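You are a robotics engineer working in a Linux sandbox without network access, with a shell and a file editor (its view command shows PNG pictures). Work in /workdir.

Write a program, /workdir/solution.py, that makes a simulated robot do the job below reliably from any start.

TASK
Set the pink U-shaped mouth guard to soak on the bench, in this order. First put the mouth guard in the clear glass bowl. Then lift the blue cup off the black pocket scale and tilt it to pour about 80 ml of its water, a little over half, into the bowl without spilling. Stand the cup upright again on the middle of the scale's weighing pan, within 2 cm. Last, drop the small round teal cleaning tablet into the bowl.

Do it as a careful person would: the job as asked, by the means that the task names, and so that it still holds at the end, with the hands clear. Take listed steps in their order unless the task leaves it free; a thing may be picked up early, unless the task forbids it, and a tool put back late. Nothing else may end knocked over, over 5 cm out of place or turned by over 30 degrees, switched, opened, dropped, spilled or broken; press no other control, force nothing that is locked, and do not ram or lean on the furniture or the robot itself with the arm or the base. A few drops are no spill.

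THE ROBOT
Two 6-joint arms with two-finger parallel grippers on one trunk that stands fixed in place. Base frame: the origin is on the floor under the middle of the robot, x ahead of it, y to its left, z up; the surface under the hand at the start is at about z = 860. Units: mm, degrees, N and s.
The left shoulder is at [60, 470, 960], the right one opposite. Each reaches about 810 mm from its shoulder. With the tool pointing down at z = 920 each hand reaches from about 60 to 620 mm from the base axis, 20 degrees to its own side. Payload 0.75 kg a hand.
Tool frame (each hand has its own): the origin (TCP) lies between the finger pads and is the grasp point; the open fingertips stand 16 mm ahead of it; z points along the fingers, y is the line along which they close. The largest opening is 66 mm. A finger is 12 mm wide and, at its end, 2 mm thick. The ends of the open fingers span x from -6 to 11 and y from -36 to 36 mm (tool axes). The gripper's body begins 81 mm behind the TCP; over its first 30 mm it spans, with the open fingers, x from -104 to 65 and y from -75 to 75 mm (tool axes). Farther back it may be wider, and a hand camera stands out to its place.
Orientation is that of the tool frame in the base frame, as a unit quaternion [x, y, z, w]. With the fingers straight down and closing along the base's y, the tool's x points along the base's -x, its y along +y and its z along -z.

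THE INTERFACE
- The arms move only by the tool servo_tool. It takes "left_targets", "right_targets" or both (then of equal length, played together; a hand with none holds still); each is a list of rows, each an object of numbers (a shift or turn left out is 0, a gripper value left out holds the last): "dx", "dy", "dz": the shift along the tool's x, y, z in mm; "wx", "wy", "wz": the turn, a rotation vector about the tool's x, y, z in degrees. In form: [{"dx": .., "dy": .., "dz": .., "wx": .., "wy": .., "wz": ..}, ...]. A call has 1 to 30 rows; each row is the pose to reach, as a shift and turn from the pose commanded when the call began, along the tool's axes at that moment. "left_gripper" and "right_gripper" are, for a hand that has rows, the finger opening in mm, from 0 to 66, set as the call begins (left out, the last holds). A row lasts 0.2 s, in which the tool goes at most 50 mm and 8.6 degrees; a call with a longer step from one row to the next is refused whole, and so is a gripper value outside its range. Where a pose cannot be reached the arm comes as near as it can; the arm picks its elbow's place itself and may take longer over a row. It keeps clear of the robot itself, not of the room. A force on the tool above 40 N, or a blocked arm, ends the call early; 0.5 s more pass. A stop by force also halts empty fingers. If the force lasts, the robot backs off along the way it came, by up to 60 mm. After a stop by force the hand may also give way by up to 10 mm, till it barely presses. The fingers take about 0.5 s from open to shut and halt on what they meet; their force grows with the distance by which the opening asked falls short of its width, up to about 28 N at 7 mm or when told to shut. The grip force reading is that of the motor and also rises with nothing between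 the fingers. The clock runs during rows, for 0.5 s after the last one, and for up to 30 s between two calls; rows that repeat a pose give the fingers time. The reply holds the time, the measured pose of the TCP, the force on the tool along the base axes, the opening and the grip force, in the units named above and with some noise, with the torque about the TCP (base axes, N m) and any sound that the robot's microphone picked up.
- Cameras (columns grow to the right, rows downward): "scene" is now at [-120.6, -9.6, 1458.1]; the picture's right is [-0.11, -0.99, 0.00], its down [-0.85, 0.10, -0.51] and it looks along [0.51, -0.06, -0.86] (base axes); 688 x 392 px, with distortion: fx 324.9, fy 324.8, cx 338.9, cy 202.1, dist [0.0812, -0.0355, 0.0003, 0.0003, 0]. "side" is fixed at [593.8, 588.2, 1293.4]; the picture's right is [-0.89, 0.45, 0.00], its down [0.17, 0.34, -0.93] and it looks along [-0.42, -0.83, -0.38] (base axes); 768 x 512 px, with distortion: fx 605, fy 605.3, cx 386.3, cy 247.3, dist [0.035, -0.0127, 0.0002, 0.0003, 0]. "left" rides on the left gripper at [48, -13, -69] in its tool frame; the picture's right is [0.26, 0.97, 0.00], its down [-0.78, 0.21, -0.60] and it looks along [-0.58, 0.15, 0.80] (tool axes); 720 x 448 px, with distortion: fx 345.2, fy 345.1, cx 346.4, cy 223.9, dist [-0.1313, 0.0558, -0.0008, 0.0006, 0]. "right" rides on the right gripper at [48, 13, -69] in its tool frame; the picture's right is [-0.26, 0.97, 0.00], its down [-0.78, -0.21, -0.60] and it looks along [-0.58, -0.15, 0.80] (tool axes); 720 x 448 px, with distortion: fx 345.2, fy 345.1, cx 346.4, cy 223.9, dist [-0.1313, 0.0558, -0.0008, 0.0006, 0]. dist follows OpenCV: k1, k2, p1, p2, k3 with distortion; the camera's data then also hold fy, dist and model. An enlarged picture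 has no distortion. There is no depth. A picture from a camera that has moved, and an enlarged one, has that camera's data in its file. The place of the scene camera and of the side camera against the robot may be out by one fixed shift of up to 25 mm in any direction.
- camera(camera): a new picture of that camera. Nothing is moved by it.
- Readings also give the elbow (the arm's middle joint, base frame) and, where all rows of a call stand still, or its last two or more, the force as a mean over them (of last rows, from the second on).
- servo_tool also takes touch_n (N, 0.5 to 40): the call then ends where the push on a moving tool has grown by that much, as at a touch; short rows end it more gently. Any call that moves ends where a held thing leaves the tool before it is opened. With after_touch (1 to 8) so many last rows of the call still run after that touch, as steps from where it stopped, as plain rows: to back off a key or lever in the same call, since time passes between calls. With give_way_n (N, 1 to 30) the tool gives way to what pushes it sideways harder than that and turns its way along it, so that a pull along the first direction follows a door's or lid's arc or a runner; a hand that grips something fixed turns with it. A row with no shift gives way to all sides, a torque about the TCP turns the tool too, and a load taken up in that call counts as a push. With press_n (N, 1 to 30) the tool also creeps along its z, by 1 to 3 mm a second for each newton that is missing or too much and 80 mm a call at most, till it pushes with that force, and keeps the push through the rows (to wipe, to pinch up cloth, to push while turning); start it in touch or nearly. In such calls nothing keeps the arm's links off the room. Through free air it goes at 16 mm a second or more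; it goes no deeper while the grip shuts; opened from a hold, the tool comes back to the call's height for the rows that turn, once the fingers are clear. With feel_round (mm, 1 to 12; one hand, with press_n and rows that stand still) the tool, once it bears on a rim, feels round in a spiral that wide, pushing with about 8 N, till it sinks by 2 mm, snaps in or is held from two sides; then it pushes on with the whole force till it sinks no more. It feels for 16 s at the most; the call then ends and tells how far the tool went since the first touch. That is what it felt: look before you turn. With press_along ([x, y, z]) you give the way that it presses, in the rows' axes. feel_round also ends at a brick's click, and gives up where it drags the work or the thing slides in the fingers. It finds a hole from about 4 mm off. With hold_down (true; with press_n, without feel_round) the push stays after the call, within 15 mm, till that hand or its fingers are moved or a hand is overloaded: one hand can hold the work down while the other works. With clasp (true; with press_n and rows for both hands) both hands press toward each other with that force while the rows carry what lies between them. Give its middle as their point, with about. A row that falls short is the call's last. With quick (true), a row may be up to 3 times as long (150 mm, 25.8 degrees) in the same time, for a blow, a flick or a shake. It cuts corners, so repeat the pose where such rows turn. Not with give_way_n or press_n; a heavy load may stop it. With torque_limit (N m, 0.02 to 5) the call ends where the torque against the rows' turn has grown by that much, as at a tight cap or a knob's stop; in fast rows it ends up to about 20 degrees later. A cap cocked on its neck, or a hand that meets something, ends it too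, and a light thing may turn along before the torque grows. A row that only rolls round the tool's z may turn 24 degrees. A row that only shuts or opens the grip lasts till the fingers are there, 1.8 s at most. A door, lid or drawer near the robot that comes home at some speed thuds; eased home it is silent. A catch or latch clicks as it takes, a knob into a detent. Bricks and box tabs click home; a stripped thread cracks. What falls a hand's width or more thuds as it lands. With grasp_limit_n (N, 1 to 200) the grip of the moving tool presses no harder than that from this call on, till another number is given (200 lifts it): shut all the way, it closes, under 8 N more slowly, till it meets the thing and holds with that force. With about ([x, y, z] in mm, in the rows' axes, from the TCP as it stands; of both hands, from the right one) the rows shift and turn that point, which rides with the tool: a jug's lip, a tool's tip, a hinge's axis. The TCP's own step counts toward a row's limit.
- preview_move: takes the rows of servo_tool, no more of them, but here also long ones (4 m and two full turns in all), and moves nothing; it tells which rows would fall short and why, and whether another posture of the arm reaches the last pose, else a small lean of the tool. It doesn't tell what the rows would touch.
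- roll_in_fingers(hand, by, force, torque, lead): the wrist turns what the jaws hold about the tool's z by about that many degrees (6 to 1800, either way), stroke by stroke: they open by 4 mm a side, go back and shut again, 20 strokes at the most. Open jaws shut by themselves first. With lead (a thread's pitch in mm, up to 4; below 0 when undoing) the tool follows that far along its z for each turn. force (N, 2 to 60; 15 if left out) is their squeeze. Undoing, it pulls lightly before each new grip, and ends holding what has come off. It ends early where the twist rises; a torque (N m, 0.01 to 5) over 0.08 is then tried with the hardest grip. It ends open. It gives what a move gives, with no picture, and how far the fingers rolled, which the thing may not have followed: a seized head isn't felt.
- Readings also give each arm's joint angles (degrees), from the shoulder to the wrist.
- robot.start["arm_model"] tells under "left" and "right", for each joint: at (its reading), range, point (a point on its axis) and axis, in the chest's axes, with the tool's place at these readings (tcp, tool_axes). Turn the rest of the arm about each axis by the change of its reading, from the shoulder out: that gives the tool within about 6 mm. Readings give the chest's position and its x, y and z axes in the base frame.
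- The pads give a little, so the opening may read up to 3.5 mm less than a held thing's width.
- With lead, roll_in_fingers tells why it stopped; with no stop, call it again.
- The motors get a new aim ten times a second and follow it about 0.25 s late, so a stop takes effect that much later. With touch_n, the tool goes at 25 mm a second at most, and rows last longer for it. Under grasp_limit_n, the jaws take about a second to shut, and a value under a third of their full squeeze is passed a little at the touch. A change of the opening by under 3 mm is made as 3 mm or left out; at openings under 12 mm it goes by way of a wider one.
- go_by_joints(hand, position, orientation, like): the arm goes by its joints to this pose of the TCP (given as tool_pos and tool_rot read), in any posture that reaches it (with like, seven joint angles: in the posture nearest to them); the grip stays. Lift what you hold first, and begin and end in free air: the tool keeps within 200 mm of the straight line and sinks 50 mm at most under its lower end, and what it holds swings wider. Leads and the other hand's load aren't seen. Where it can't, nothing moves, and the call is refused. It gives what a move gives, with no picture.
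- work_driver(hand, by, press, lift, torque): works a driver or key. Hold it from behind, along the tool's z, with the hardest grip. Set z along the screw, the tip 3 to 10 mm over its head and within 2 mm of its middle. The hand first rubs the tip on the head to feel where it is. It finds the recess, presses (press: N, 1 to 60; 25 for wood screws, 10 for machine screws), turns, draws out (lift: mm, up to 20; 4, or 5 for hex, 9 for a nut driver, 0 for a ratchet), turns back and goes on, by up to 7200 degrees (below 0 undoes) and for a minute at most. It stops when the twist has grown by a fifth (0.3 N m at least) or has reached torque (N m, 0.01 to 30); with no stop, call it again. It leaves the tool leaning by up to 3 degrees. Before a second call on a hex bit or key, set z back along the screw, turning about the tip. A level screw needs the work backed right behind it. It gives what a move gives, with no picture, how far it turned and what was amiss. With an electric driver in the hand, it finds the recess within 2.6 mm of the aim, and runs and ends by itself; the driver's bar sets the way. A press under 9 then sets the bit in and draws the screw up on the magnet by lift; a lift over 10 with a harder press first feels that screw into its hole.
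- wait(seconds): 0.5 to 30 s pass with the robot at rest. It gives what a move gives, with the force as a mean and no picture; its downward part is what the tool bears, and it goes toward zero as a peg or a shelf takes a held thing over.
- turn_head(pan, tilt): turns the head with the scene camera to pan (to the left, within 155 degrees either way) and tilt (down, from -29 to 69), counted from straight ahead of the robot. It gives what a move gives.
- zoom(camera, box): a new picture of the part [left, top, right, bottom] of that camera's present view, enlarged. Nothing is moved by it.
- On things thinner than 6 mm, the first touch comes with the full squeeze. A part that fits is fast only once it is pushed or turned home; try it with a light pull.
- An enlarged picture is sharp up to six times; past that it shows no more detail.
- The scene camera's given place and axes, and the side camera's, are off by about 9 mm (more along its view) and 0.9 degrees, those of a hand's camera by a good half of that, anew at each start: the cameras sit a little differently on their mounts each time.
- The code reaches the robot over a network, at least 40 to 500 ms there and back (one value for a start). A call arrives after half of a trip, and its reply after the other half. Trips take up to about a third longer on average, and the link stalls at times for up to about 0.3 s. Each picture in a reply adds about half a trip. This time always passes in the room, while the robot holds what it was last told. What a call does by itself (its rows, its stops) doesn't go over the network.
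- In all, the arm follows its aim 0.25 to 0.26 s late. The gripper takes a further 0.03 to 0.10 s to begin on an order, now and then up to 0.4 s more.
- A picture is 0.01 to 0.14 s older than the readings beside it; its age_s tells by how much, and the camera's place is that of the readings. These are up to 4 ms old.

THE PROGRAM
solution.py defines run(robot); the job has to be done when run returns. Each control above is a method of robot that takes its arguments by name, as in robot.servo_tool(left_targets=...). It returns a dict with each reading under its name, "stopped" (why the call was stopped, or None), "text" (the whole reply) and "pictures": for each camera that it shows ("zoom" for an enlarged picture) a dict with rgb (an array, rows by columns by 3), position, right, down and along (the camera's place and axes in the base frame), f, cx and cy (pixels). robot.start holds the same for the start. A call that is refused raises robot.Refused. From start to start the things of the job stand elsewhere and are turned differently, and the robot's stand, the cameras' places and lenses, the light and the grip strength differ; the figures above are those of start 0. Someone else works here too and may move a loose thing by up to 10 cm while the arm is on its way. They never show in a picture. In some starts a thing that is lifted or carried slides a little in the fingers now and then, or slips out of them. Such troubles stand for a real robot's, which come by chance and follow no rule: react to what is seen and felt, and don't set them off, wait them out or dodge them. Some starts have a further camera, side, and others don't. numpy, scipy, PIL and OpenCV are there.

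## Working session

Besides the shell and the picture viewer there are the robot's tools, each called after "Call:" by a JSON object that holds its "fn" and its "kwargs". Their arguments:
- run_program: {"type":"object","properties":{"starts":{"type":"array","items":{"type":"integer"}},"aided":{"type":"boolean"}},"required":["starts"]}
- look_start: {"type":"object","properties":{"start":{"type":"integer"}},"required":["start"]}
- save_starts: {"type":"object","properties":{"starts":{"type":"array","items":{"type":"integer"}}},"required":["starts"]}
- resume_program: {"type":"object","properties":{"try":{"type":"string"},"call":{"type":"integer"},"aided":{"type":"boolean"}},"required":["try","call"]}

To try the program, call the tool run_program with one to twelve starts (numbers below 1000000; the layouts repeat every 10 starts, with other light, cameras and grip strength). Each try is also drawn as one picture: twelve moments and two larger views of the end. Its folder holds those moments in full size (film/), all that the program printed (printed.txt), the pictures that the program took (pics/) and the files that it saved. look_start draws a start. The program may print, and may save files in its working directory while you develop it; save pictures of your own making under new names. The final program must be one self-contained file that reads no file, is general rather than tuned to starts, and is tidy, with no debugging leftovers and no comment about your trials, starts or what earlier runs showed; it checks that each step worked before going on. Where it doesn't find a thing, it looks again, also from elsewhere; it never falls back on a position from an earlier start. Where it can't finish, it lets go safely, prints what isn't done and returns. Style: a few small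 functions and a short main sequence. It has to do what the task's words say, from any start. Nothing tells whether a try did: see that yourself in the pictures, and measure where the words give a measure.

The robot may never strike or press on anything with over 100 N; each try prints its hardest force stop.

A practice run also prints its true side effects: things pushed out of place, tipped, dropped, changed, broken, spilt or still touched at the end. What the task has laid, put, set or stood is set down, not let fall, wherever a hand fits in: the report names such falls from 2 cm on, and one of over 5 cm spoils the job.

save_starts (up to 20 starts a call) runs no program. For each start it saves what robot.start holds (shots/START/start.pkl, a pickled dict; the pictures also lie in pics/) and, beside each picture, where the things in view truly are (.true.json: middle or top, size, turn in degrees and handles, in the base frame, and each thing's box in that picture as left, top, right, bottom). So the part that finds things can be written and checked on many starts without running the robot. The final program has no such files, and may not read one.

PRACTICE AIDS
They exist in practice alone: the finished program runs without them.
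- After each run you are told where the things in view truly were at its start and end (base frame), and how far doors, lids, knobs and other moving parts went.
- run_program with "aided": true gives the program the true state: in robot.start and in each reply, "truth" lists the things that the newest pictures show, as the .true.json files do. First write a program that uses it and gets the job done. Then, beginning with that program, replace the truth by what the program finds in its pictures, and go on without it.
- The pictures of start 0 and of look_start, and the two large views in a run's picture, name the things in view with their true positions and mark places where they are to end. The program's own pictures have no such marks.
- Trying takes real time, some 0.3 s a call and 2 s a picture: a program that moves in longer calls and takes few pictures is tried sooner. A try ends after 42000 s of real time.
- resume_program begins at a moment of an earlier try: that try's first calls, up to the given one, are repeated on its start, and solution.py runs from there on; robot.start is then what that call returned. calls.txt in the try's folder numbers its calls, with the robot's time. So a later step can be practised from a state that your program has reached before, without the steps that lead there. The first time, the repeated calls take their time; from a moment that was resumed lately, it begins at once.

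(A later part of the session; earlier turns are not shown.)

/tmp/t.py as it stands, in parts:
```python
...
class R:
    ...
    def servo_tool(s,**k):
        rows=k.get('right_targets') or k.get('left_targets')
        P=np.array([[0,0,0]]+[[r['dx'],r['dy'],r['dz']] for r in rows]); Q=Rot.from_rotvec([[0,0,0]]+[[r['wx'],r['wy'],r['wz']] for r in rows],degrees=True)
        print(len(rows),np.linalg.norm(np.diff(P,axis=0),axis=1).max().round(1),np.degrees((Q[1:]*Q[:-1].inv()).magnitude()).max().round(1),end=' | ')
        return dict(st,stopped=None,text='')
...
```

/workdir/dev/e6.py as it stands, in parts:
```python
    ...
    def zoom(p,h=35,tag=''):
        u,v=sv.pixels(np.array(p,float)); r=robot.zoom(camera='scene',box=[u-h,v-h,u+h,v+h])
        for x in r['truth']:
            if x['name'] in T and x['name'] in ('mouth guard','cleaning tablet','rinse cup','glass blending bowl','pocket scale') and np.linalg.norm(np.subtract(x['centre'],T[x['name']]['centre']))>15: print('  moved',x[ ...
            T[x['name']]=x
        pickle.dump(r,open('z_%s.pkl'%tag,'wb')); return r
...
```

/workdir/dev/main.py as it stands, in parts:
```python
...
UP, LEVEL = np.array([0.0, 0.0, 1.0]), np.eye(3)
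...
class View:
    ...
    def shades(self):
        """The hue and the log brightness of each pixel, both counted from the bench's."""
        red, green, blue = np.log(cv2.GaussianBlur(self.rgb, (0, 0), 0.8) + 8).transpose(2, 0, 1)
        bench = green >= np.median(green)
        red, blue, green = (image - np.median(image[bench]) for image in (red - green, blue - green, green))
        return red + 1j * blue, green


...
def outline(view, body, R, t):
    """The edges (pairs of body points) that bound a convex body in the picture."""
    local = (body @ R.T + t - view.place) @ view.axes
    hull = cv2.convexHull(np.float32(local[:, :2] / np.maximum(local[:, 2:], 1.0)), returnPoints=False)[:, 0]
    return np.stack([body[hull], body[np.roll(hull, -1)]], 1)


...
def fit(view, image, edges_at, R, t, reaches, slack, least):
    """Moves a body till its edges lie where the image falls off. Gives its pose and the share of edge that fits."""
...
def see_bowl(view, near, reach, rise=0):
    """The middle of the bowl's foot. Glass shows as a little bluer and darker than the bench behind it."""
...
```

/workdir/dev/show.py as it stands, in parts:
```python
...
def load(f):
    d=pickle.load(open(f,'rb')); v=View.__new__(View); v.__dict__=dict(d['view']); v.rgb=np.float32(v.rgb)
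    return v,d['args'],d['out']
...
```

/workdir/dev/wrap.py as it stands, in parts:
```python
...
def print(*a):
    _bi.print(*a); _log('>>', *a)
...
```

View /tmp/m.png

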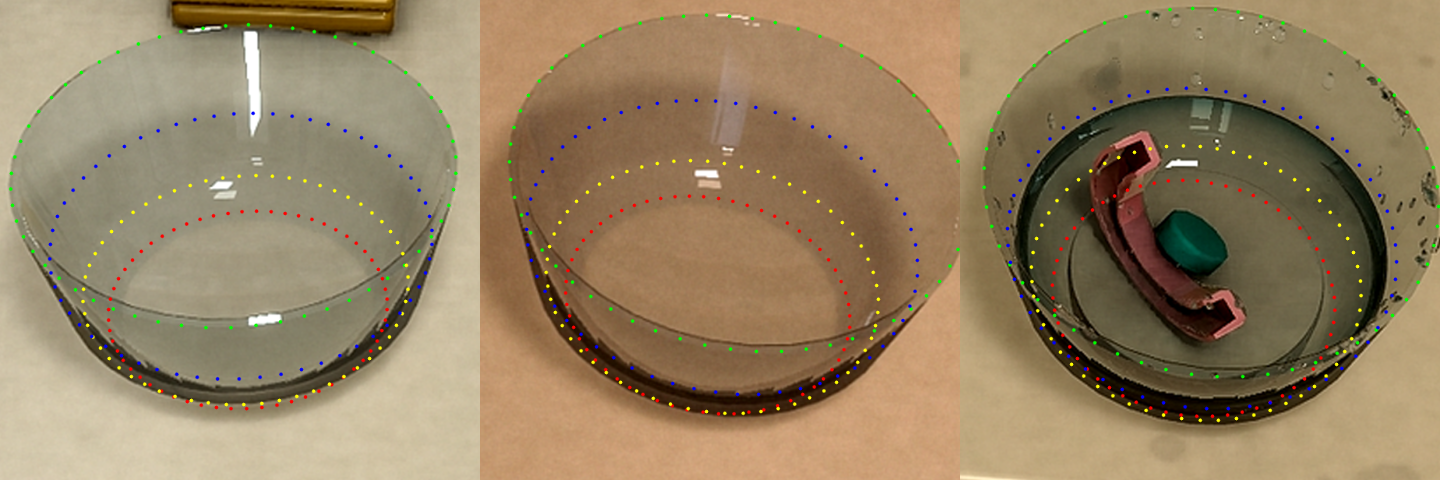

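```bash
cd /workdir/runs; cat > /tmp/g.py <<'E'
import sys,glob; sys.path.insert(0,'/workdir/dev')
from show import *
def body(rings):
    an=np.linspace(0,2*np.pi,48,endpoint=False); return np.array([[r*np.cos(a),r*np.sin(a),z] for r,z in rings for a in an])
V=[]
for f in sorted(glob.glob('01[489]_*/v*see_bowl.pkl')):
    v,a,o=load(f)
    if v.place[2]<1300 or a[1]!=24 or o is None: continue
    if sum(1 for x in V if x[0][:10]==f[:10])>=2 and int(f.split('/v')[1][:3])<95: continue
    if sum(1 for x in V if x[0][:10]==f[:10])>=3: continue
    hue, light = v.shades(); g=np.float32((hue.imag - hue.real - 0.15 * light) / 0.025); g[(abs(hue) > 0.12) | (light < -1.1)]=np.nan
    V.append((f,v,g,o))
print(len(V))
def ev(p):
    B=body(zip(p,(51,28,14,4))); return np.array([fit(v,g,lambda *q:outline(v,B,*q),LEVEL,o,(8,4,3,2,1.5),[.2]*3+[15,15,.3],0.13)[2] for f,v,g,o in V])
p=np.array([57.5,53.5,48.5,41]); best=ev(p).mean()
for it in range(2):
  for i in range(4):
    for d in (1,-1):
        q=p.copy(); q[i]+=d*(0.5 if i==0 else 1)*(1 if it==0 else .5); e=ev(q).mean()
        if e>best: best,p=e,q; break
print(p,best,ev(p).round(2).tolist())
E
time python3 /tmp/g.py
```

```text
18
[58.  52.  48.5 39.5] 0.868287037037037 [0.84, 0.8, 0.89, 0.92, 0.82, 0.93, 0.94, 0.86, 0.83, 0.92, 0.89, 0.95, 0.8, 0.8, 0.77, 0.91, 0.92, 0.87]
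real	0m4.178s
user	0m4.228s
sys	0m0.128s
```

```bash
cd /workdir && grep -n "l grip (0\|scale'" runs/019_start3/log.txt | head -5; cat > solution.py <<'E'
import numpy as np, pickle
from scipy.spatial.transform import Rotation
def run(robot):
    up=Rotation.from_quat(robot.start['left_tool_rot']).as_matrix()[2]
    w=robot.camera(camera='scene')['pictures']['scene']
    A=np.column_stack([w[k] for k in ('right','down','along')]); l=(np.array([309,119,877.])-w['position'])@A
    u,v=l[0]/l[2]*w['f']+w['cx'],l[1]/l[2]*w['f']+w['cy']
    for k,d in enumerate([-3,-3,-2,-2,-2,3,4,4,3,3,3,3,3,3]):
        robot.servo_tool(left_targets=[dict(zip(('dx','dy','dz'),map(float,up*d)))]*3)
        pickle.dump(robot.zoom(camera='scene',box=[u-61,v-35,u+61,v+35]),open('z%02d.pkl'%k,'wb'))
E
```

```text
10:  #5 patch scale' [333.1 124. ] [23.3 53.2] [ 760.2 -264.1] [24.6 48.5]
11:  #6 patch scale' [333.1 123.6] [22.2 52.5]
63:  #50 patch scale' [324.  121.4] [21.4 52.4] [ 741.  -258.3] [21.9 49.2]
64:  #51 patch scale' [323.6 120.8] [21.4 51.3]
85:#72 l grip (0, 10) pos [369.1 102.6 896.2] w 60.0 sq 9.4
```

```bash
cd /workdir; ls; cat mk.sh; cat solution.py; wc dev/*; cat dev/labels.txt
```

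```text
dev
mk.sh
mont.py
pics
runs
shots
solution.py
start0
tools_common.py
#!/bin/bash
# mk.sh [final] : build solution.py
cd /workdir; python3 - "$@" <<'P'
import sys
s=open('dev/main.py').read().replace('@@FIGURES@@',open('dev/figures.txt').read())
if sys.argv[1:]!=['final']: s+=open('dev/wrap.py').read()+''.join('\n'+a for a in sys.argv[1:])+'\n'
open('solution.py','w').write(s)
P
python3 -c "import solution"
import numpy as np, pickle
from scipy.spatial.transform import Rotation
def run(robot):
    up=Rotation.from_quat(robot.start['left_tool_rot']).as_matrix()[2]
    w=robot.camera(camera='scene')['pictures']['scene']
    A=np.column_stack([w[k] for k in ('right','down','along')]); l=(np.array([309,119,877.])-w['position'])@A
    u,v=l[0]/l[2]*w['f']+w['cx'],l[1]/l[2]*w['f']+w['cy']
    for k,d in enumerate([-3,-3,-2,-2,-2,3,4,4,3,3,3,3,3,3]):
        robot.servo_tool(left_targets=[dict(zip(('dx','dy','dz'),map(float,up*d)))]*3)
        pickle.dump(robot.zoom(camera='scene',box=[u-61,v-35,u+61,v+35]),open('z%02d.pkl'%k,'wb'))
   59   301  3165 dev/arm.py
   20    60  1459 dev/cupfit0.py
   10    42   680 dev/disp.py
   19    50  1049 dev/e1.py
   36    82  1744 dev/e2.py
   42   124  2554 dev/e3.py
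   69   214  4248 dev/e4.py
   59   167  3375 dev/e5.py
  135   421  8840 dev/e6.py
   29   110  1836 dev/figs.py
    6    10   511 dev/figures.txt
   51   162  3092 dev/fingerfit.py
   17    40  1111 dev/guardshape.py
   16    54   845 dev/hv.py
   24    60  1428 dev/ik.py
    7    14   213 dev/labels.txt
   46   106  2373 dev/lib0.py
  650  4095 31647 dev/main.py
   43   137  2361 dev/pnp0.py
   27   108  1424 dev/show.py
   21    70  1441 dev/t1.py
    7    20   367 dev/t10.py
   23    54  1309 dev/t2.py
   19    71  1312 dev/t3.py
   17    57  1076 dev/t4.py
   21    72  1464 dev/t5.py
    8    18   532 dev/t6.py
   26    76  1667 dev/t7.py
   14    38  1201 dev/t8.py
   14    39  1053 dev/t9.py
   10    22   435 dev/tips0.py
   15    56   693 dev/util.py
  119   763  5545 dev/vis.py
   67   421  3332 dev/wrap.py
    9    24   470 dev/zm.py
 1755  8158 95852 total
007_start2/pics/067_zoom.png 0
008_start2/pics/006_zoom.png 195
008_start2/pics/048_zoom.png 118
009_start21/z_scale0.pkl 195
009_start21/z_scale1.pkl 128
009_start21/z_cup_back.pkl 0
009_start20/z_scale0.pkl 195
```

```bash
cd /workdir; sed -n 1,420p dev/main.py
```

```text
"""Sets a mouth guard to soak: guard into the bowl, 80 ml from the cup, cup back on the scale, tablet into the bowl.

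The head camera finds the things and reads the scale; the hand cameras guide the last part of each reach.
Units are mm, degrees and grams, in the base frame.
"""
from collections import namedtuple
from contextlib import suppress

import cv2
import numpy as np
from scipy.spatial.transform import Rotation

UP, LEVEL = np.array([0.0, 0.0, 1.0]), np.eye(3)
BENCH, PAN = 860.0, 879.0
WORK_AREA = np.array([400.0, -40.0, BENCH])
HAND, REACH = 200.0, 590.0       # from the wrist to the TCP, and at most from the shoulder to the wrist
TIPS = 16.0                      # how far the fingertips stand ahead of the TCP
SIDE_PITCH = 35                  # how far the hand points down while it holds the cup upright
WATER, LEAST_WATER = 80, 69      # grams to pour, and the least that counts as that
TILT_BY_WEIGHT = (62, 72, 85, 99, 115, 127, 155, 180, 202, 236), (85, 80, 76, 72, 68.3, 65.8, 60, 55, 50, 40)

# A flat thing: its hue against the bench (log red/green + j log blue/green), its size (width, length and
# the root of its area) and the height of its middle.
Patch = namedtuple("Patch", "name hue size z")
GUARD = Patch("the mouth guard", 0.30 + 0.10j, (39, 56, 33), BENCH + 5)
TABLET = Patch("the tablet", -0.65 + 0.04j, (19, 21, 19), BENCH + 4)
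DISPLAY = Patch("the scale's display", -0.13 + 0j, (21, 50, 31), PAN - 2)

# How dark the figures 0 to 9 of the display are, in 8 rows of 6 cells.
FIGURES = """@@FIGURES@@""".split()


class Trouble(Exception):
    """A step did not go as it should."""


def check(condition, complaint):
    if not condition:
        raise Trouble(complaint)


# ---------------------------------------------------------------- geometry

def turn(vector):
    return Rotation.from_rotvec(vector, degrees=True).as_matrix()


def unit(v):
    return v / np.linalg.norm(v, axis=-1, keepdims=True)


def apart(a, b):
    return np.linalg.norm((a - b)[..., :2], axis=-1)


def grid(*spans):
    """All shifts within the (half width, step) of each axis."""
    return np.stack(np.meshgrid(*[np.arange(-half, half + 0.1, step) for half, step in spans]), -1).reshape(-1, 3)


def cone(foot, top, height):
    angles = np.linspace(0, 2 * np.pi, 48, endpoint=False)
    return np.array([[r * np.cos(a), r * np.sin(a), z] for r, z in ((foot, 0), (top, height)) for a in angles])


CUP, BOWL = cone(30, 36, 95), cone(45, 58, 51)


# ---------------------------------------------------------------- pictures

class View:
    """A picture with its camera: maps between pixels and the base frame."""

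    def __init__(self, picture):
        self.rgb = picture["rgb"].astype(np.float32)
        self.size = np.array(self.rgb.shape[1::-1])
        self.place = np.array(picture["position"], float)
        self.axes = Rotation.from_matrix(np.column_stack([picture[k] for k in ("right", "down", "along")])).as_matrix()
        self.f = np.array([picture["f"], picture.get("fy", picture["f"])])
        self.middle = np.array([picture["cx"], picture["cy"]])
        self.dist = np.array(picture.get("dist", np.zeros(5)), float)

    def pixels(self, points):
        local = (points - self.place) @ self.axes
        xy = local[..., :2] / np.maximum(local[..., 2:], 1.0)
        r2 = np.minimum((xy ** 2).sum(-1, keepdims=True), 2.0)
        k1, k2, p1, p2, _ = self.dist
        skew = 2 * xy * (xy @ [p2, p1])[..., None] + r2 * [p2, p1]
        return (xy * (1 + k1 * r2 + k2 * r2 ** 2) + skew) * self.f + self.middle

    def points(self, pixels, z):
        xy = cv2.undistortPoints(((pixels - self.middle) / self.f)[:, None], np.eye(3), self.dist)[:, 0]
        rays = np.column_stack([xy, np.ones(len(xy))]) @ self.axes.T
        return self.place + rays * (z - self.place[2]) / np.minimum(rays[:, 2:], -0.05)

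    def per_mm(self, place):
        return self.f[0] / np.linalg.norm(place - self.place)

    def shades(self):
        """The hue and the log brightness of each pixel, both counted from the bench's."""
        red, green, blue = np.log(cv2.GaussianBlur(self.rgb, (0, 0), 0.8) + 8).transpose(2, 0, 1)
        bench = green >= np.median(green)
        red, blue, green = (image - np.median(image[bench]) for image in (red - green, blue - green, green))
        return red + 1j * blue, green


def sample(image, pixels):
    return cv2.remap(image, np.float32(pixels), None, cv2.INTER_LINEAR, borderValue=np.nan)


def coloured(view, patch):
    hue, light = view.shades()
    likeness = hue / patch.hue
    return (likeness.real - abs(likeness.imag) > 0.45) & (abs(likeness) < 2) & (light > -1.6)


def find_patches(view, patch, near, reach, rise=0.0):
    """The points of each thing within reach of a place whose colour and size fit, the likeliest first."""
    _, labels, stats, middles = cv2.connectedComponentsWithStats(np.uint8(coloured(view, patch)))
    found = []
    for label in 1 + np.flatnonzero(stats[1:, cv2.CC_STAT_AREA] > 30):
        points = view.points(np.argwhere(labels == label)[:, ::-1], patch.z + rise)
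        pixel = np.diff(view.points(middles[label] + [[1, 0], [0, 0], [0, 1]], patch.z + rise), axis=0)
        size = *sorted(cv2.minAreaRect(np.float32(points[:, :2]))[1]), (len(points) * abs(np.cross(*pixel)[2])) ** 0.5
        misfit, way = abs(np.log(np.divide(size, patch.size) + 1e-6)).max(), apart(points.mean(0), near)
        if misfit < 0.35 and way < reach:
            found.append((misfit + 0.3 * (way / reach) ** 2, points))
    return [points for _, points in sorted(found, key=lambda item: item[0])]


def find_patch(view, patch, near, reach, rise=0.0):
    found = find_patches(view, patch, near, reach, rise)
    check(found, patch.name + " is not to be seen")
    return found[0]


def outline(view, body, R, t):
    """The edges (pairs of body points) that bound a convex body in the picture."""
    local = (body @ R.T + t - view.place) @ view.axes
    hull = cv2.convexHull(np.float32(local[:, :2] / np.maximum(local[:, 2:], 1.0)), returnPoints=False)[:, 0]
    return np.stack([body[hull], body[np.roll(hull, -1)]], 1)


def spread(view, edges, R, t, count):
    """Body points spread evenly along the edges, with their pixels and outward normals."""
    along = edges[:, 1] - edges[:, 0]
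    ends = np.cumsum(np.linalg.norm(along, axis=1))
    way = (np.arange(count) + 0.5) * ends[-1] / count
    i = np.searchsorted(ends, way)
    points = edges[i, 1] - unit(along[i]) * (ends[i] - way)[:, None]
    pixels = view.pixels(points @ R.T + t)
    tangents = unit(view.pixels((points + 0.1 * unit(along[i])) @ R.T + t) - pixels + 1e-9)
    return points, pixels, tangents[:, ::-1] * [1, -1]


def search(view, image, body, R, t, shifts, gap):
    """Of the shifted places of a body, the one where the image falls off all along its outline."""
    points, _, normals = spread(view, outline(view, body, R, t), R, t, 60)
    across = normals * gap * view.per_mm(t)
    image = cv2.GaussianBlur(image, (5, 5), 0)
    scores = []
    for part in np.array_split(shifts, len(shifts) // 20000 + 1):
        pixels = view.pixels(points @ R.T + t + part[:, None])
        fall = sample(image, pixels - across) - sample(image, pixels + across)
        scores.extend(np.nansum(np.clip(fall, -1, 1), axis=1))
    return t + shifts[np.argmax(scores)]


def fit(view, image, edges_at, R, t, reaches, slack, least):
    """Moves a body till its edges lie where the image falls off. Gives its pose and the share of edge that fits."""
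    image, slack, x = cv2.GaussianBlur(image, (7, 7), 1.2), np.array(slack, float), np.zeros(6)
    for reach in np.array(reaches) * view.per_mm(t):
        now = turn(x[:3]) @ R, t + x[3:]
        points, pixels, normals = spread(view, edges_at(*now), *now, 240)
        steps = np.arange(-np.ceil(max(reach, 3)), np.ceil(max(reach, 3)) + 0.1, 0.5)
        profiles = sample(image, pixels[:, None] + steps[:, None] * normals[:, None])
        fall = np.nan_to_num(-np.gradient(profiles, 0.5, axis=1))
        k = np.clip((fall * (1 - 0.4 * (steps / steps[-1]) ** 2)).argmax(1), 1, len(steps) - 2)
        a, b, c = (fall[np.arange(len(k)), k + j] for j in (-1, 0, 1))
        found = pixels + normals * (steps[k] + 0.25 * np.clip((a - c) / (a - 2 * b + c - 1e-9), -2, 2))[:, None]

        def misses(x):
            moved = view.pixels(points @ (turn(x[:3]) @ R).T + t + x[3:])
            return ((moved - found) * normals).sum(1) * (b > least)

        soft = max(0.5, 0.2 * reach)
        for _ in range(5):
            miss = misses(x)
            slopes = np.column_stack([(misses(x + d) - miss) / 0.01 for d in 0.01 * np.eye(6)])
            weights = 0.25 / (soft ** 2 + miss ** 2) / (1 + (miss / (3 * soft)) ** 2)
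            x = x - np.linalg.solve(slopes.T * weights @ slopes + np.diag(slack ** -2),
                                    slopes.T @ (weights * miss) + x / slack ** 2)
    return turn(x[:3]) @ R, t + x[3:], np.mean((b > least) & (abs(misses(x)) < 1.5))


def see_cup(view, R, t, reach, rise):
    """The cup's axes and the middle of its foot, within reach sideways and within rise up or down."""
    blueness = (view.rgb[..., 2] - view.rgb[..., 0]) / 40
    t = search(view, blueness, CUP, R, t, grid((reach, 3), (reach, 3), (rise, 4)), 3)
    R, t, share = fit(view, blueness, lambda *pose: outline(view, CUP, *pose), R, t,
                      (8, 5, 3, 2, 1), (3, 3, 3, 20, 20, 0.3 + rise), 0.035)
    check(share > 0.25, "the cup is not to be seen")
    return R, t


def see_bowl(view, near, reach, rise=0):
    """The middle of the bowl's foot. Glass shows as a little bluer and darker than the bench behind it."""
    hue, light = view.shades()
    glass = np.float32((hue.imag - hue.real - 0.15 * light) / 0.025)
    glass[(abs(hue) > 0.12) | (light < -1.1)] = np.nan
    t = search(view, glass, BOWL, LEVEL, near, grid((reach, 4), (reach, 4), (0, 1)), 4)
    t = search(view, glass, BOWL, LEVEL, t, grid((16, 2), (16, 2), (rise, 4)), 2.5)
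    _, t, share = fit(view, glass, lambda *pose: outline(view, BOWL, *pose), LEVEL, t,
                      (4, 3, 2, 1.5), [0.2 + rise / 8] * 3 + [15, 15, 0.3 + rise], 0.13)
    check(share > 0.2, "the bowl is not to be seen")
    return t


def display_pose(points):
    """The middle of the scale's display, and the ways to its right and to its top."""
    middle, sides, angle = cv2.minAreaRect(np.float32(points[:, :2]))
    right = turn(UP * (angle if sides[0] > sides[1] else angle + 90))[:, 0]
    right = right * -np.sign(right[1])
    return np.array([*middle, DISPLAY.z]), right, np.cross(UP, right)


def figure_at(view, middle, right, top):
    """The 8 by 6 cells of the figure that stands at this place of the display."""
    across, down = np.meshgrid(np.linspace(-4.4, 4.4, 24), np.linspace(-6.5, 6.5, 32))
    ink = -sample(view.rgb.mean(2), view.pixels(middle + across[..., None] * right - down[..., None] * top))
    cells = cv2.resize(ink, (6, 8), interpolation=cv2.INTER_AREA).ravel()
    return unit(cells - cells.mean())


def read_display(view, middle, right, top):
    """The grams that the scale shows; its text is centred."""
    figures = np.array([list(map(int, cells)) for cells in FIGURES], float)
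    figures = unit(figures - figures.mean(1, keepdims=True))
    for count in (3, 2, 1):
        places = [middle + right * (9.1 * (i - (count - 1) / 2) - 7.4) + top * 1.6 for i in range(count)]
        matches = np.array([[figures @ figure_at(view, place + shift, right, top) for place in places]
                            for shift in grid((1, 0.5), (1, 0.5), (0, 1))]).max(0)
        if matches.max(1).min() > 0.85:
            return int("".join(map(str, matches.argmax(1))))
    raise Trouble("the scale cannot be read")


def finger_edges(width):
    corners = np.array([[14.2, 15.5, -15.3], [7.7, 2.1, 16.1], [7.7, 0, 16.1], [-2.1, 0, 16.1], [-18.5, 4.5, -30.3]])
    one = (corners + [0, width / 2, 0])[[[1, 0], [3, 2], [4, 3]]]
    return np.concatenate([one, one[:, ::-1] * [1, -1, 1]])


# ---------------------------------------------------------------- the robot

class Head:
    """The head camera. Its places are true among themselves, but lie a little off from where the arms feel them."""

    def __init__(self, robot):
        self.robot, self.rise, self.pan = robot, 0.0, None

    def face(self, pan):
        if pan != self.pan:
            self.robot.turn_head(pan=pan, tilt=48)
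            self.wide, self.pan = View(self.robot.camera(camera="scene")["pictures"]["scene"]), pan

    def look(self, place, radius):
        half = self.wide.per_mm(place) * radius * self.wide.size / self.wide.size[1]
        middle = np.clip(self.wide.pixels(place - self.rise * UP), half, self.wide.size - half)
        box = [*map(float, middle - half), *map(float, middle + half)]
        view = View(self.robot.zoom(camera="scene", box=box)["pictures"]["zoom"])
        view.place[2] += self.rise
        return view

    def survey(self, name, guess, confirm):
        """The first guess from a wide picture that a closer look confirms. The head looks to either side if need be."""
        for pan in (0, -20, 20):
            self.face(pan)
            with suppress(Trouble):
                for near in guess(self.look(WORK_AREA + [0, 9 * pan, 0], 250)):
                    with suppress(Trouble):
                        return confirm(near)
        raise Trouble(name + " is not to be seen")

    def patch(self, patch, then=lambda view, points: points):
        def confirm(points):
            view = self.look(points.mean(0), 78)
            return then(view, find_patch(view, patch, points.mean(0), 30))
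        return self.survey(patch.name, lambda view: find_patches(view, patch, WORK_AREA, 430), confirm)

    def bowl_near(self, near, reach=24):
        return see_bowl(self.look(near + 25 * UP, 75 + 0.7 * reach), near, reach)

    def bowl(self):
        return self.survey("the bowl", lambda view: [see_bowl(view, WORK_AREA, 300)], self.bowl_near)

    def sees_in(self, bowl, patch):
        """Whether a good part of the thing shows in the bowl."""
        view = self.look(bowl + 25 * UP, 80)
        places = bowl + 12 * UP + grid((42, 1), (42, 1), (0, 1))
        shown = sample(np.float32(coloured(view, patch)), view.pixels(places[apart(places, bowl) < 42])[None])
        return np.nansum(shown) > patch.size[2] ** 2 / 6

    def scale(self):
        """The middle of the weighing pan, the cup's foot and the grams shown."""
        def read(view, points):
            middle, right, top = display_pose(points)
            grams, pan = read_display(view, middle, right, top), middle + 14.5 * right + 64.4 * top + 2 * UP
            return pan, see_cup(self.look(pan + 45 * UP, 100), LEVEL, pan, 48, 36)[1], grams
        return self.patch(DISPLAY, read)


class Arm:
    """An arm with its camera. A pose is x, y, z, pitch and roll; the hand's heading follows from its place."""

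    def __init__(self, robot, side, yaw):
        self.robot, self.side, self.yaw = robot, side, yaw
        self.shoulder = np.add(robot.start["chest position"], robot.start["arm_model"][side]["point"][1])
        self.bench, self.cup = BENCH, None
        self.note(robot.start)
        self.adopt()
        view = View(robot.start["pictures"][side])
        R, t, _ = fit(view, -view.rgb.mean(2), lambda *_: finger_edges(self.width), self.rot, self.pos,
                      (12, 8, 4, 2, 1, 0.5), (0.35, 0.35, 0.35, 6, 6, 6), 4)
        self.mount = R.T @ view.axes, R.T @ (view.place - t)

    def note(self, reply):
        self.pos, self.width = np.array(reply[self.side + "_tool_pos"]), reply[self.side + "_width"]
        self.rot = Rotation.from_quat(reply[self.side + "_tool_rot"]).as_matrix()
        self.squeeze = reply[self.side + "_grip_force"]

    def axes(self, place, pitch=-90, roll=0):
        """The tool's axes; by default a level frame: ahead, left, up. The yaw keeps the wrist off its dead point."""
        x, y, _ = place - self.shoulder
        heading = np.degrees(np.arctan2(y, x)) + self.yaw
        return Rotation.from_euler("ZYZ", [heading, 90 + pitch, roll], degrees=True).as_matrix()

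    def steepest(self, place):
        """The steepest pitch at which the arm reaches this place without being stretched out."""
        ahead, _, up = way = (place - self.shoulder) @ self.axes(place)
        cosine = (way @ way + HAND ** 2 - REACH ** 2) / (2 * HAND * np.hypot(ahead, up))
        pitch = np.degrees(np.arccos(np.clip(cosine, -1, 1)) - np.arctan2(up, ahead))
        check(pitch > 8, "the %s arm does not reach so far" % self.side)
        return min(pitch, 90)

    def look(self):
        view = View(self.robot.camera(camera=self.side)["pictures"][self.side])
        view.axes, view.place = self.rot @ self.mount[0], self.pos + self.rot @ self.mount[1]
        return view

    def park(self):
        """Goes to a place beside the work area, out of the head's sight."""
        self.move(self.shoulder + [240, 0, 190], 90, 0)

    def play(self, poses, grip=None, **options):
        """Goes through the poses, one a row. With touch_n it ends at a touch."""
        if grip is not None:
            options[self.side + "_gripper"] = grip
        for first in range(0, len(poses), 30):
            rows = []
            for pose in poses[first:first + 30]:
                axes = self.axes(pose[:3], *pose[3:])
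                spin = Rotation.from_matrix(self.goal_axes.T @ axes).as_rotvec(degrees=True)
                shift = (pose - self.goal)[:3] @ self.goal_axes
                rows.append(dict(zip(("dx", "dy", "dz", "wx", "wy", "wz"), map(float, [*shift, *spin]))))
            reply = self.robot.servo_tool(**{self.side + "_targets": rows}, **options)
            self.note(reply)
            if reply["stopped"] or "out of reach" in reply["text"]:
                self.adopt()
                return check("touch_n" in options and reply["stopped"], "the %s arm was held up" % self.side)
            self.goal, self.goal_axes = pose, axes

    def adopt(self):
        """Takes the measured pose as the commanded one, as the robot does after a stop."""
        frame = self.axes(self.pos)
        ahead, _, up = self.rot[:, 2] @ frame
        pitch = np.degrees(np.arctan2(-up, ahead))
        x, y, _ = self.rot[:, 0] @ self.axes(self.pos, pitch)
        self.goal, self.goal_axes = np.array([*self.pos, pitch, np.degrees(np.arctan2(y, x))]), self.rot

    def move(self, place=None, pitch=None, roll=None, step=25, **options):
        """Goes straight there, in rows of step mm or 5 degrees, with the hand flatter where the reach asks for it."""
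        goal = [*(self.goal[:3] if place is None else place),
                self.goal[3] if pitch is None else pitch, self.goal[4] if roll is None else roll]
        path = np.linspace(self.goal, goal, 300)
        path[1:, 3] = [min(pose[3], self.steepest(pose[:3])) for pose in path[1:]]
        turns = Rotation.from_matrix([self.axes(pose[:3], *pose[3:]) for pose in path])
        rows = np.cumsum(np.maximum(np.linalg.norm(np.diff(path[:, :3], axis=0), axis=1) / step,
                                    np.degrees((turns[1:] * turns[:-1].inv()).magnitude()) / 5) + 1e-6)
        marks = np.linspace(0, rows[-1], int(rows[-1]) + 2)[1:]
        self.play(path[1:][np.searchsorted(rows, marks)], **options)

    def shift(self, way, **options):
        self.move(self.goal[:3] + way, **options)

    def steer(self, place, pitch=None, roll=None, step=8, **options):
        """Moves so that the reading, which trails the command, comes to this place."""
        self.move(self.goal[:3] + place - self.pos, pitch, roll, step, **options)

    def grip(self, width, force=200):
        self.robot.servo_tool(**{self.side + "_targets": [{}], self.side + "_gripper": width}, grasp_limit_n=force)
        self.note(self.robot.wait(seconds=0.8))

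    def holds(self, least, most):
        self.note(self.robot.wait(seconds=0.5))
        return least < self.width < most and self.squeeze > 3


# ---------------------------------------------------------------- the mouth guard and the tablet

def pinch(arm, patch, spot, front, depth):
    """Picks a flat thing off the bench by its foremost part, of this depth, closing the fingers along front."""
    x, y, _ = front @ arm.axes(spot, 90)
    roll = (np.degrees(np.arctan2(-x, y)) + 90) % 180 - 90
    arm.move(spot + 150 * UP, 90, roll, grip=40)
    for look, height in enumerate((90, 58, 36, 28, 28, 28, 28, 28, 28)):
        points = find_patch(arm.look(), patch, spot, 45 if look else 90, arm.bench - BENCH)
        spot = points[points @ front > (points @ front).max() - depth].mean(0)
        if look > 3 and apart(spot, arm.pos) < 2.5:
            break
```

```bash
cd /workdir; sed -n 420,1000p dev/main.py
```

```text
            break
        arm.steer(spot + height * UP, 90)
    check(apart(spot, arm.pos) < 6, "the hand does not come over " + patch.name)
    arm.steer(np.array([*spot[:2], arm.bench + TIPS - 14]), step=2, touch_n=8)
    arm.bench = np.clip(arm.pos[2] - TIPS, BENCH - 8, BENCH + 8)
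    arm.grip(0, 15)
    arm.taken = arm.pos, *arm.goal[3:]
    arm.shift(125 * UP, step=15)


def let_go_in_bowl(arm, bowl, widths, roll, reach, aim):
    """Carries what the hand holds into the bowl and opens there.

    It reaches so far from the fingertips along the tool's y; aim is the TCP's way from the bowl's middle
    and the height of its lowest part."""
    for look, back in enumerate((90, 55, 20, 0)):
        pitch = arm.steepest(bowl + arm.axes(bowl) @ [20, 0, 55])
        axes = arm.axes(bowl, pitch, roll)
        hang = -min((axes @ [0, y, TIPS])[2] for y in (0, reach))
        (arm.steer if look else arm.move)(bowl + (66 + hang) * UP - back * axes[:, 2], pitch, roll, 20)
        if back:
            bowl = see_bowl(arm.look(), bowl, 16 if look else 48, 12)
    check(arm.holds(*widths), "it slipped out of the fingers")
    leeway = arm.axes(bowl) @ [min(90 - pitch, 36) / 3, 0, max(58 - pitch, 0)]     # for the lower finger, at the rim
    for height in (35, 12, 0):
        arm.steer(bowl + aim + leeway + (hang + height) * UP, pitch, step=6)
    arm.grip(arm.width + 8)
    arm.shift(60 * UP, step=8)
    arm.shift(25 * UP - 60 * axes[:, 2])


def front_of(points):
    """The way from a U's open side, the longest edge of its hull, to its bend."""
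    hull = points[cv2.convexHull(np.float32(points[:, :2]), returnPoints=False)[:, 0]]
    edges = np.roll(hull, -1, axis=0) - hull
    longest = np.linalg.norm(edges, axis=1).argmax()
    across = np.cross(UP, unit(edges[longest]))
    return across * np.sign(across @ (points.mean(0) - hull[longest]))


class Job:
    """The three steps. Each looks how things stand, says True if it is done, and else has a go at it."""

    def __init__(self, robot):
        self.head, self.left, self.right = Head(robot), Arm(robot, "left", -20), Arm(robot, "right", 0)
        self.full, self.miss = None, np.zeros(3)
        self.left.park()
        self.right.park()

    def level_head(self):
        """The cup's size tells how high the head camera truly is."""
        self.head.rise += PAN - self.head.scale()[1][2]
        return True

    def put_guard_in(self):
        arm, bowl, widths = self.right, self.head.bowl(), (5, 20)
        if not arm.holds(*widths):
            if self.head.sees_in(bowl, GUARD):
                return True
            points = self.head.patch(GUARD)
            front = front_of(points)
            pinch(arm, GUARD, points.mean(0) + 12 * front, front, 9)
            self.ends = -37 * np.sign(front @ arm.rot[:, 1])
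            check(arm.holds(*widths), "the mouth guard is not in the fingers")
        let_go_in_bowl(arm, bowl, widths, -90 * np.sign(self.ends), self.ends, arm.axes(bowl) @ [9, 0, 10])

    def drop_tablet_in(self):
        arm, bowl, widths = self.right, self.head.bowl(), (12, 24)
        if not arm.holds(*widths):
            if self.head.sees_in(bowl, TABLET):
                return True
            spot = self.head.patch(TABLET).mean(0)
            pinch(arm, TABLET, spot, arm.axes(spot)[:, 1], 30)
            check(arm.holds(*widths), "the tablet is not in the fingers")
        let_go_in_bowl(arm, bowl, widths, 0, 0, 32 * UP)

    def pour_water(self):
        if self.left.cup:
            return self.left.cup.stand()
        pan, foot, grams = self.head.scale()
        self.full = self.full or grams
        poured = self.full - grams
        if poured:
            print("The scale shows %d g less, with the cup %.0f mm off the middle." % (poured, apart(foot, pan)))
            self.miss += (foot - pan) * [1, 1, 0]
        if poured >= LEAST_WATER and apart(foot, pan) < 12:
            return True
        bowl = self.head.bowl()
        cup = HeldCup(self.left, foot, pan - self.miss)
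        cup.lift()
        if poured < LEAST_WATER:
            for _ in range(3):
                cup.hover(bowl)
                bowl, before = self.head.bowl_near(bowl, 120), bowl
                if apart(bowl, before) < 15:
                    break
            cup.pour(bowl, grams, self.full - WATER)
        cup.stand()


# ---------------------------------------------------------------- the cup

class HeldCup:
    """The cup, gripped from the side near its foot. Places given to it are the head's."""

    def __init__(self, arm, foot, pan):
        """Reaches round the cup and grips it, looking anew before each step."""
        self.arm = arm
        frame = arm.axes(foot)
        arm.move(foot + frame @ [-100, 0, 200], grip=66)
        arm.move(foot + frame @ [-110, 0, 135], SIDE_PITCH + 13, step=20)
        R, t = see_cup(arm.look(), LEVEL, foot, 48, 24)
        arm.steer(t + frame @ [-95, 0, 50], SIDE_PITCH, 12, step=15)
        arm.move(roll=0)       # the wrist's play now lies as it will in the pour
        R, t = see_cup(arm.look(), R, t, 18, 12)
        self.up = R[:, 2] @ arm.axes(arm.pos)
        self.axis = UP @ arm.axes(foot, SIDE_PITCH)
        for back, rise in ((72, 22), (55, 15), (42, 10), (30, 6)):
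            frame = arm.axes(t)
            arm.steer(t + R[:, 2] * (20 + rise) - back * frame[:, 0], *(self.attitude(t, R[:, 2]) if back > 50 else ()))
            R, t = see_cup(arm.look(), R, t, 15, 4 * (back > 50))
        check(abs((t + 20 * R[:, 2] - arm.pos) @ arm.axes(t)[:, 1]) < 4, "the fingers are not in line with the cup")
        arm.steer(t + 22 * R[:, 2] - 15 * frame[:, 0], step=5)
        arm.steer(t + 20 * R[:, 2], step=5)
        arm.grip(0, 10)
        arm.cup, self.offset, self.pan, self.stood = self, t - foot, pan + t - foot, R[:, 2]
        self.axes, self.foot = arm.rot.T @ R, (t - arm.pos) @ arm.rot

    def attitude(self, place, up):
        """The pitch and roll that set the cup's axis along up."""
        ahead, left, _ = np.degrees((up - self.arm.axes(place, SIDE_PITCH) @ self.axis) @ self.arm.axes(place))
        return SIDE_PITCH + ahead, -left / np.cos(np.radians(SIDE_PITCH))

    def look(self):
        """Measures how the cup sits in the fingers now."""
        arm = self.arm
        R, t = see_cup(arm.look(), arm.rot @ self.axes, arm.pos + arm.rot @ self.foot, 9, 8)
        self.axes, self.axis, self.foot = arm.rot.T @ R, R[:, 2] @ arm.rot, (t - arm.pos) @ arm.rot

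    def lift(self):
        check(self.arm.holds(50, 65), "the cup is not in the fingers")
        self.arm.shift(135 * UP, step=10)
        check(self.arm.holds(50, 65), "the cup slipped out of the fingers")
        self.look()

    def roll_for(self, tilt, place, axes):
        """How far a hand at this place, with these axes, has to roll to tilt the cup by so much."""
        rolls = np.arange(0, -140, -0.1)
        cosines = turn(np.outer(rolls, UP)) @ self.axis @ axes.T @ self.arm.axes(place) @ self.up
        return rolls[np.argmax(cosines < np.cos(np.radians(tilt)))]

    def pouring_pose(self, bowl, grams):
        """The place and pitch that bring the lip low over the bowl, a little short of its middle.

        Far out the hand has to lie flatter, and then keeps higher, so that the gripper's body clears the rim."""
        tilt, place, pitch = np.interp(grams, *TILT_BY_WEIGHT), bowl, SIDE_PITCH
        for _ in range(6):
            axes = self.arm.axes(place, pitch)
            axes = axes @ turn(UP * self.roll_for(tilt, place, axes))
            axis = axes @ self.axis
            lip = axes @ self.foot + 95 * axis + 36 * unit(axis * axis[2] - UP)
            place = bowl + self.offset + (74 + 1.5 * max(30 - pitch, 0)) * UP - 15 * unit(axis * [1, 1, 0]) - lip
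            pitch = min(self.arm.steepest(place + 10 * UP), SIDE_PITCH)
        return place, pitch

    def carry(self, place, roll=0, step=15):
        self.arm.move(place, SIDE_PITCH, roll, step)

    def hover(self, bowl):
        """Waits beside the bowl, where the hand does not hide it from the head."""
        self.carry(bowl + self.offset + [-10, 150, 150])

    def pour(self, bowl, grams, wanted):
        """Tilts briskly, since a trickle would run down the cup's wall, till the cup weighs what is wanted."""
        arm = self.arm
        self.look()
        place, pitch = self.pouring_pose(bowl, wanted)
        ready = self.roll_for(min(np.interp(grams, *TILT_BY_WEIGHT) - 14, 50), place, arm.axes(place, pitch))
        self.carry(place + 75 * UP)
        arm.move(place + 25 * UP, pitch, ready)
        self.look()
        arm.steer(self.pouring_pose(bowl, wanted)[0])
        rolls = ready + self.roll_for(np.interp(wanted, *TILT_BY_WEIGHT), arm.pos, arm.rot) * np.linspace(0, 1, 6)
        arm.play([np.array([*arm.goal[:4], roll]) for roll in (*rolls[1:], *[rolls[-1]] * 5, *rolls[::-1])])

    def stand(self):
        """Stands the cup on the pan, lets go and draws the hand back level, so that it can't take the cup along."""
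        arm = self.arm
        if apart(arm.pos, self.pan) > 40 or arm.pos[2] > self.pan[2] + 60:
            for above in (110, 135):
                self.carry(np.array([*arm.goal[:2], max(arm.goal[2], self.pan[2] + above)]), step=10)
            self.carry(self.pan + 135 * UP)
            self.look()
            attitude = self.attitude(self.pan, self.stood)
            place = self.pan - arm.axes(self.pan, *attitude) @ self.foot
            arm.move(place + 32 * UP, *attitude, step=10)
            for height in (12, 3, -2):
                arm.steer(place + height * UP, step=4)
        arm.grip(66)
        arm.cup = None
        arm.shift(arm.axes(self.pan) @ [-50, 0, 16], step=5)


# ---------------------------------------------------------------- the sequence

def clear(arm):
    """Takes the hand up and away; a hand that points ahead draws back first."""
    if arm.pos[2] < BENCH + 220 and not arm.cup:
        if arm.pos[2] < BENCH + 120 and arm.goal[3] < 42:
            arm.shift(arm.axes(arm.pos) @ [-55, 0, 20], step=10)
        arm.move(np.array([*(arm.pos - 30 * arm.axes(arm.pos)[:, 0])[:2], BENCH + 200]), arm.goal[3])
        arm.park()


def run(robot):
    job = Job(robot)
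    steps = [(job.level_head, "finding the scale"), (job.put_guard_in, "putting the mouth guard in the bowl"),
             (job.pour_water, "pouring the water"), (job.drop_tablet_in, "dropping the tablet in the bowl")]
    for index, (step, name) in enumerate(steps):
        for _ in range(6):
            try:
                clear(job.left)
                clear(job.right)
                if step():
                    break
            except (Trouble, robot.Refused) as trouble:
                print("Trouble in %s: %s." % (name, trouble))
        else:
            print("Not done: " + ", ".join(name for _, name in steps[index:]) + ".")
            return
    print("Done.")
```

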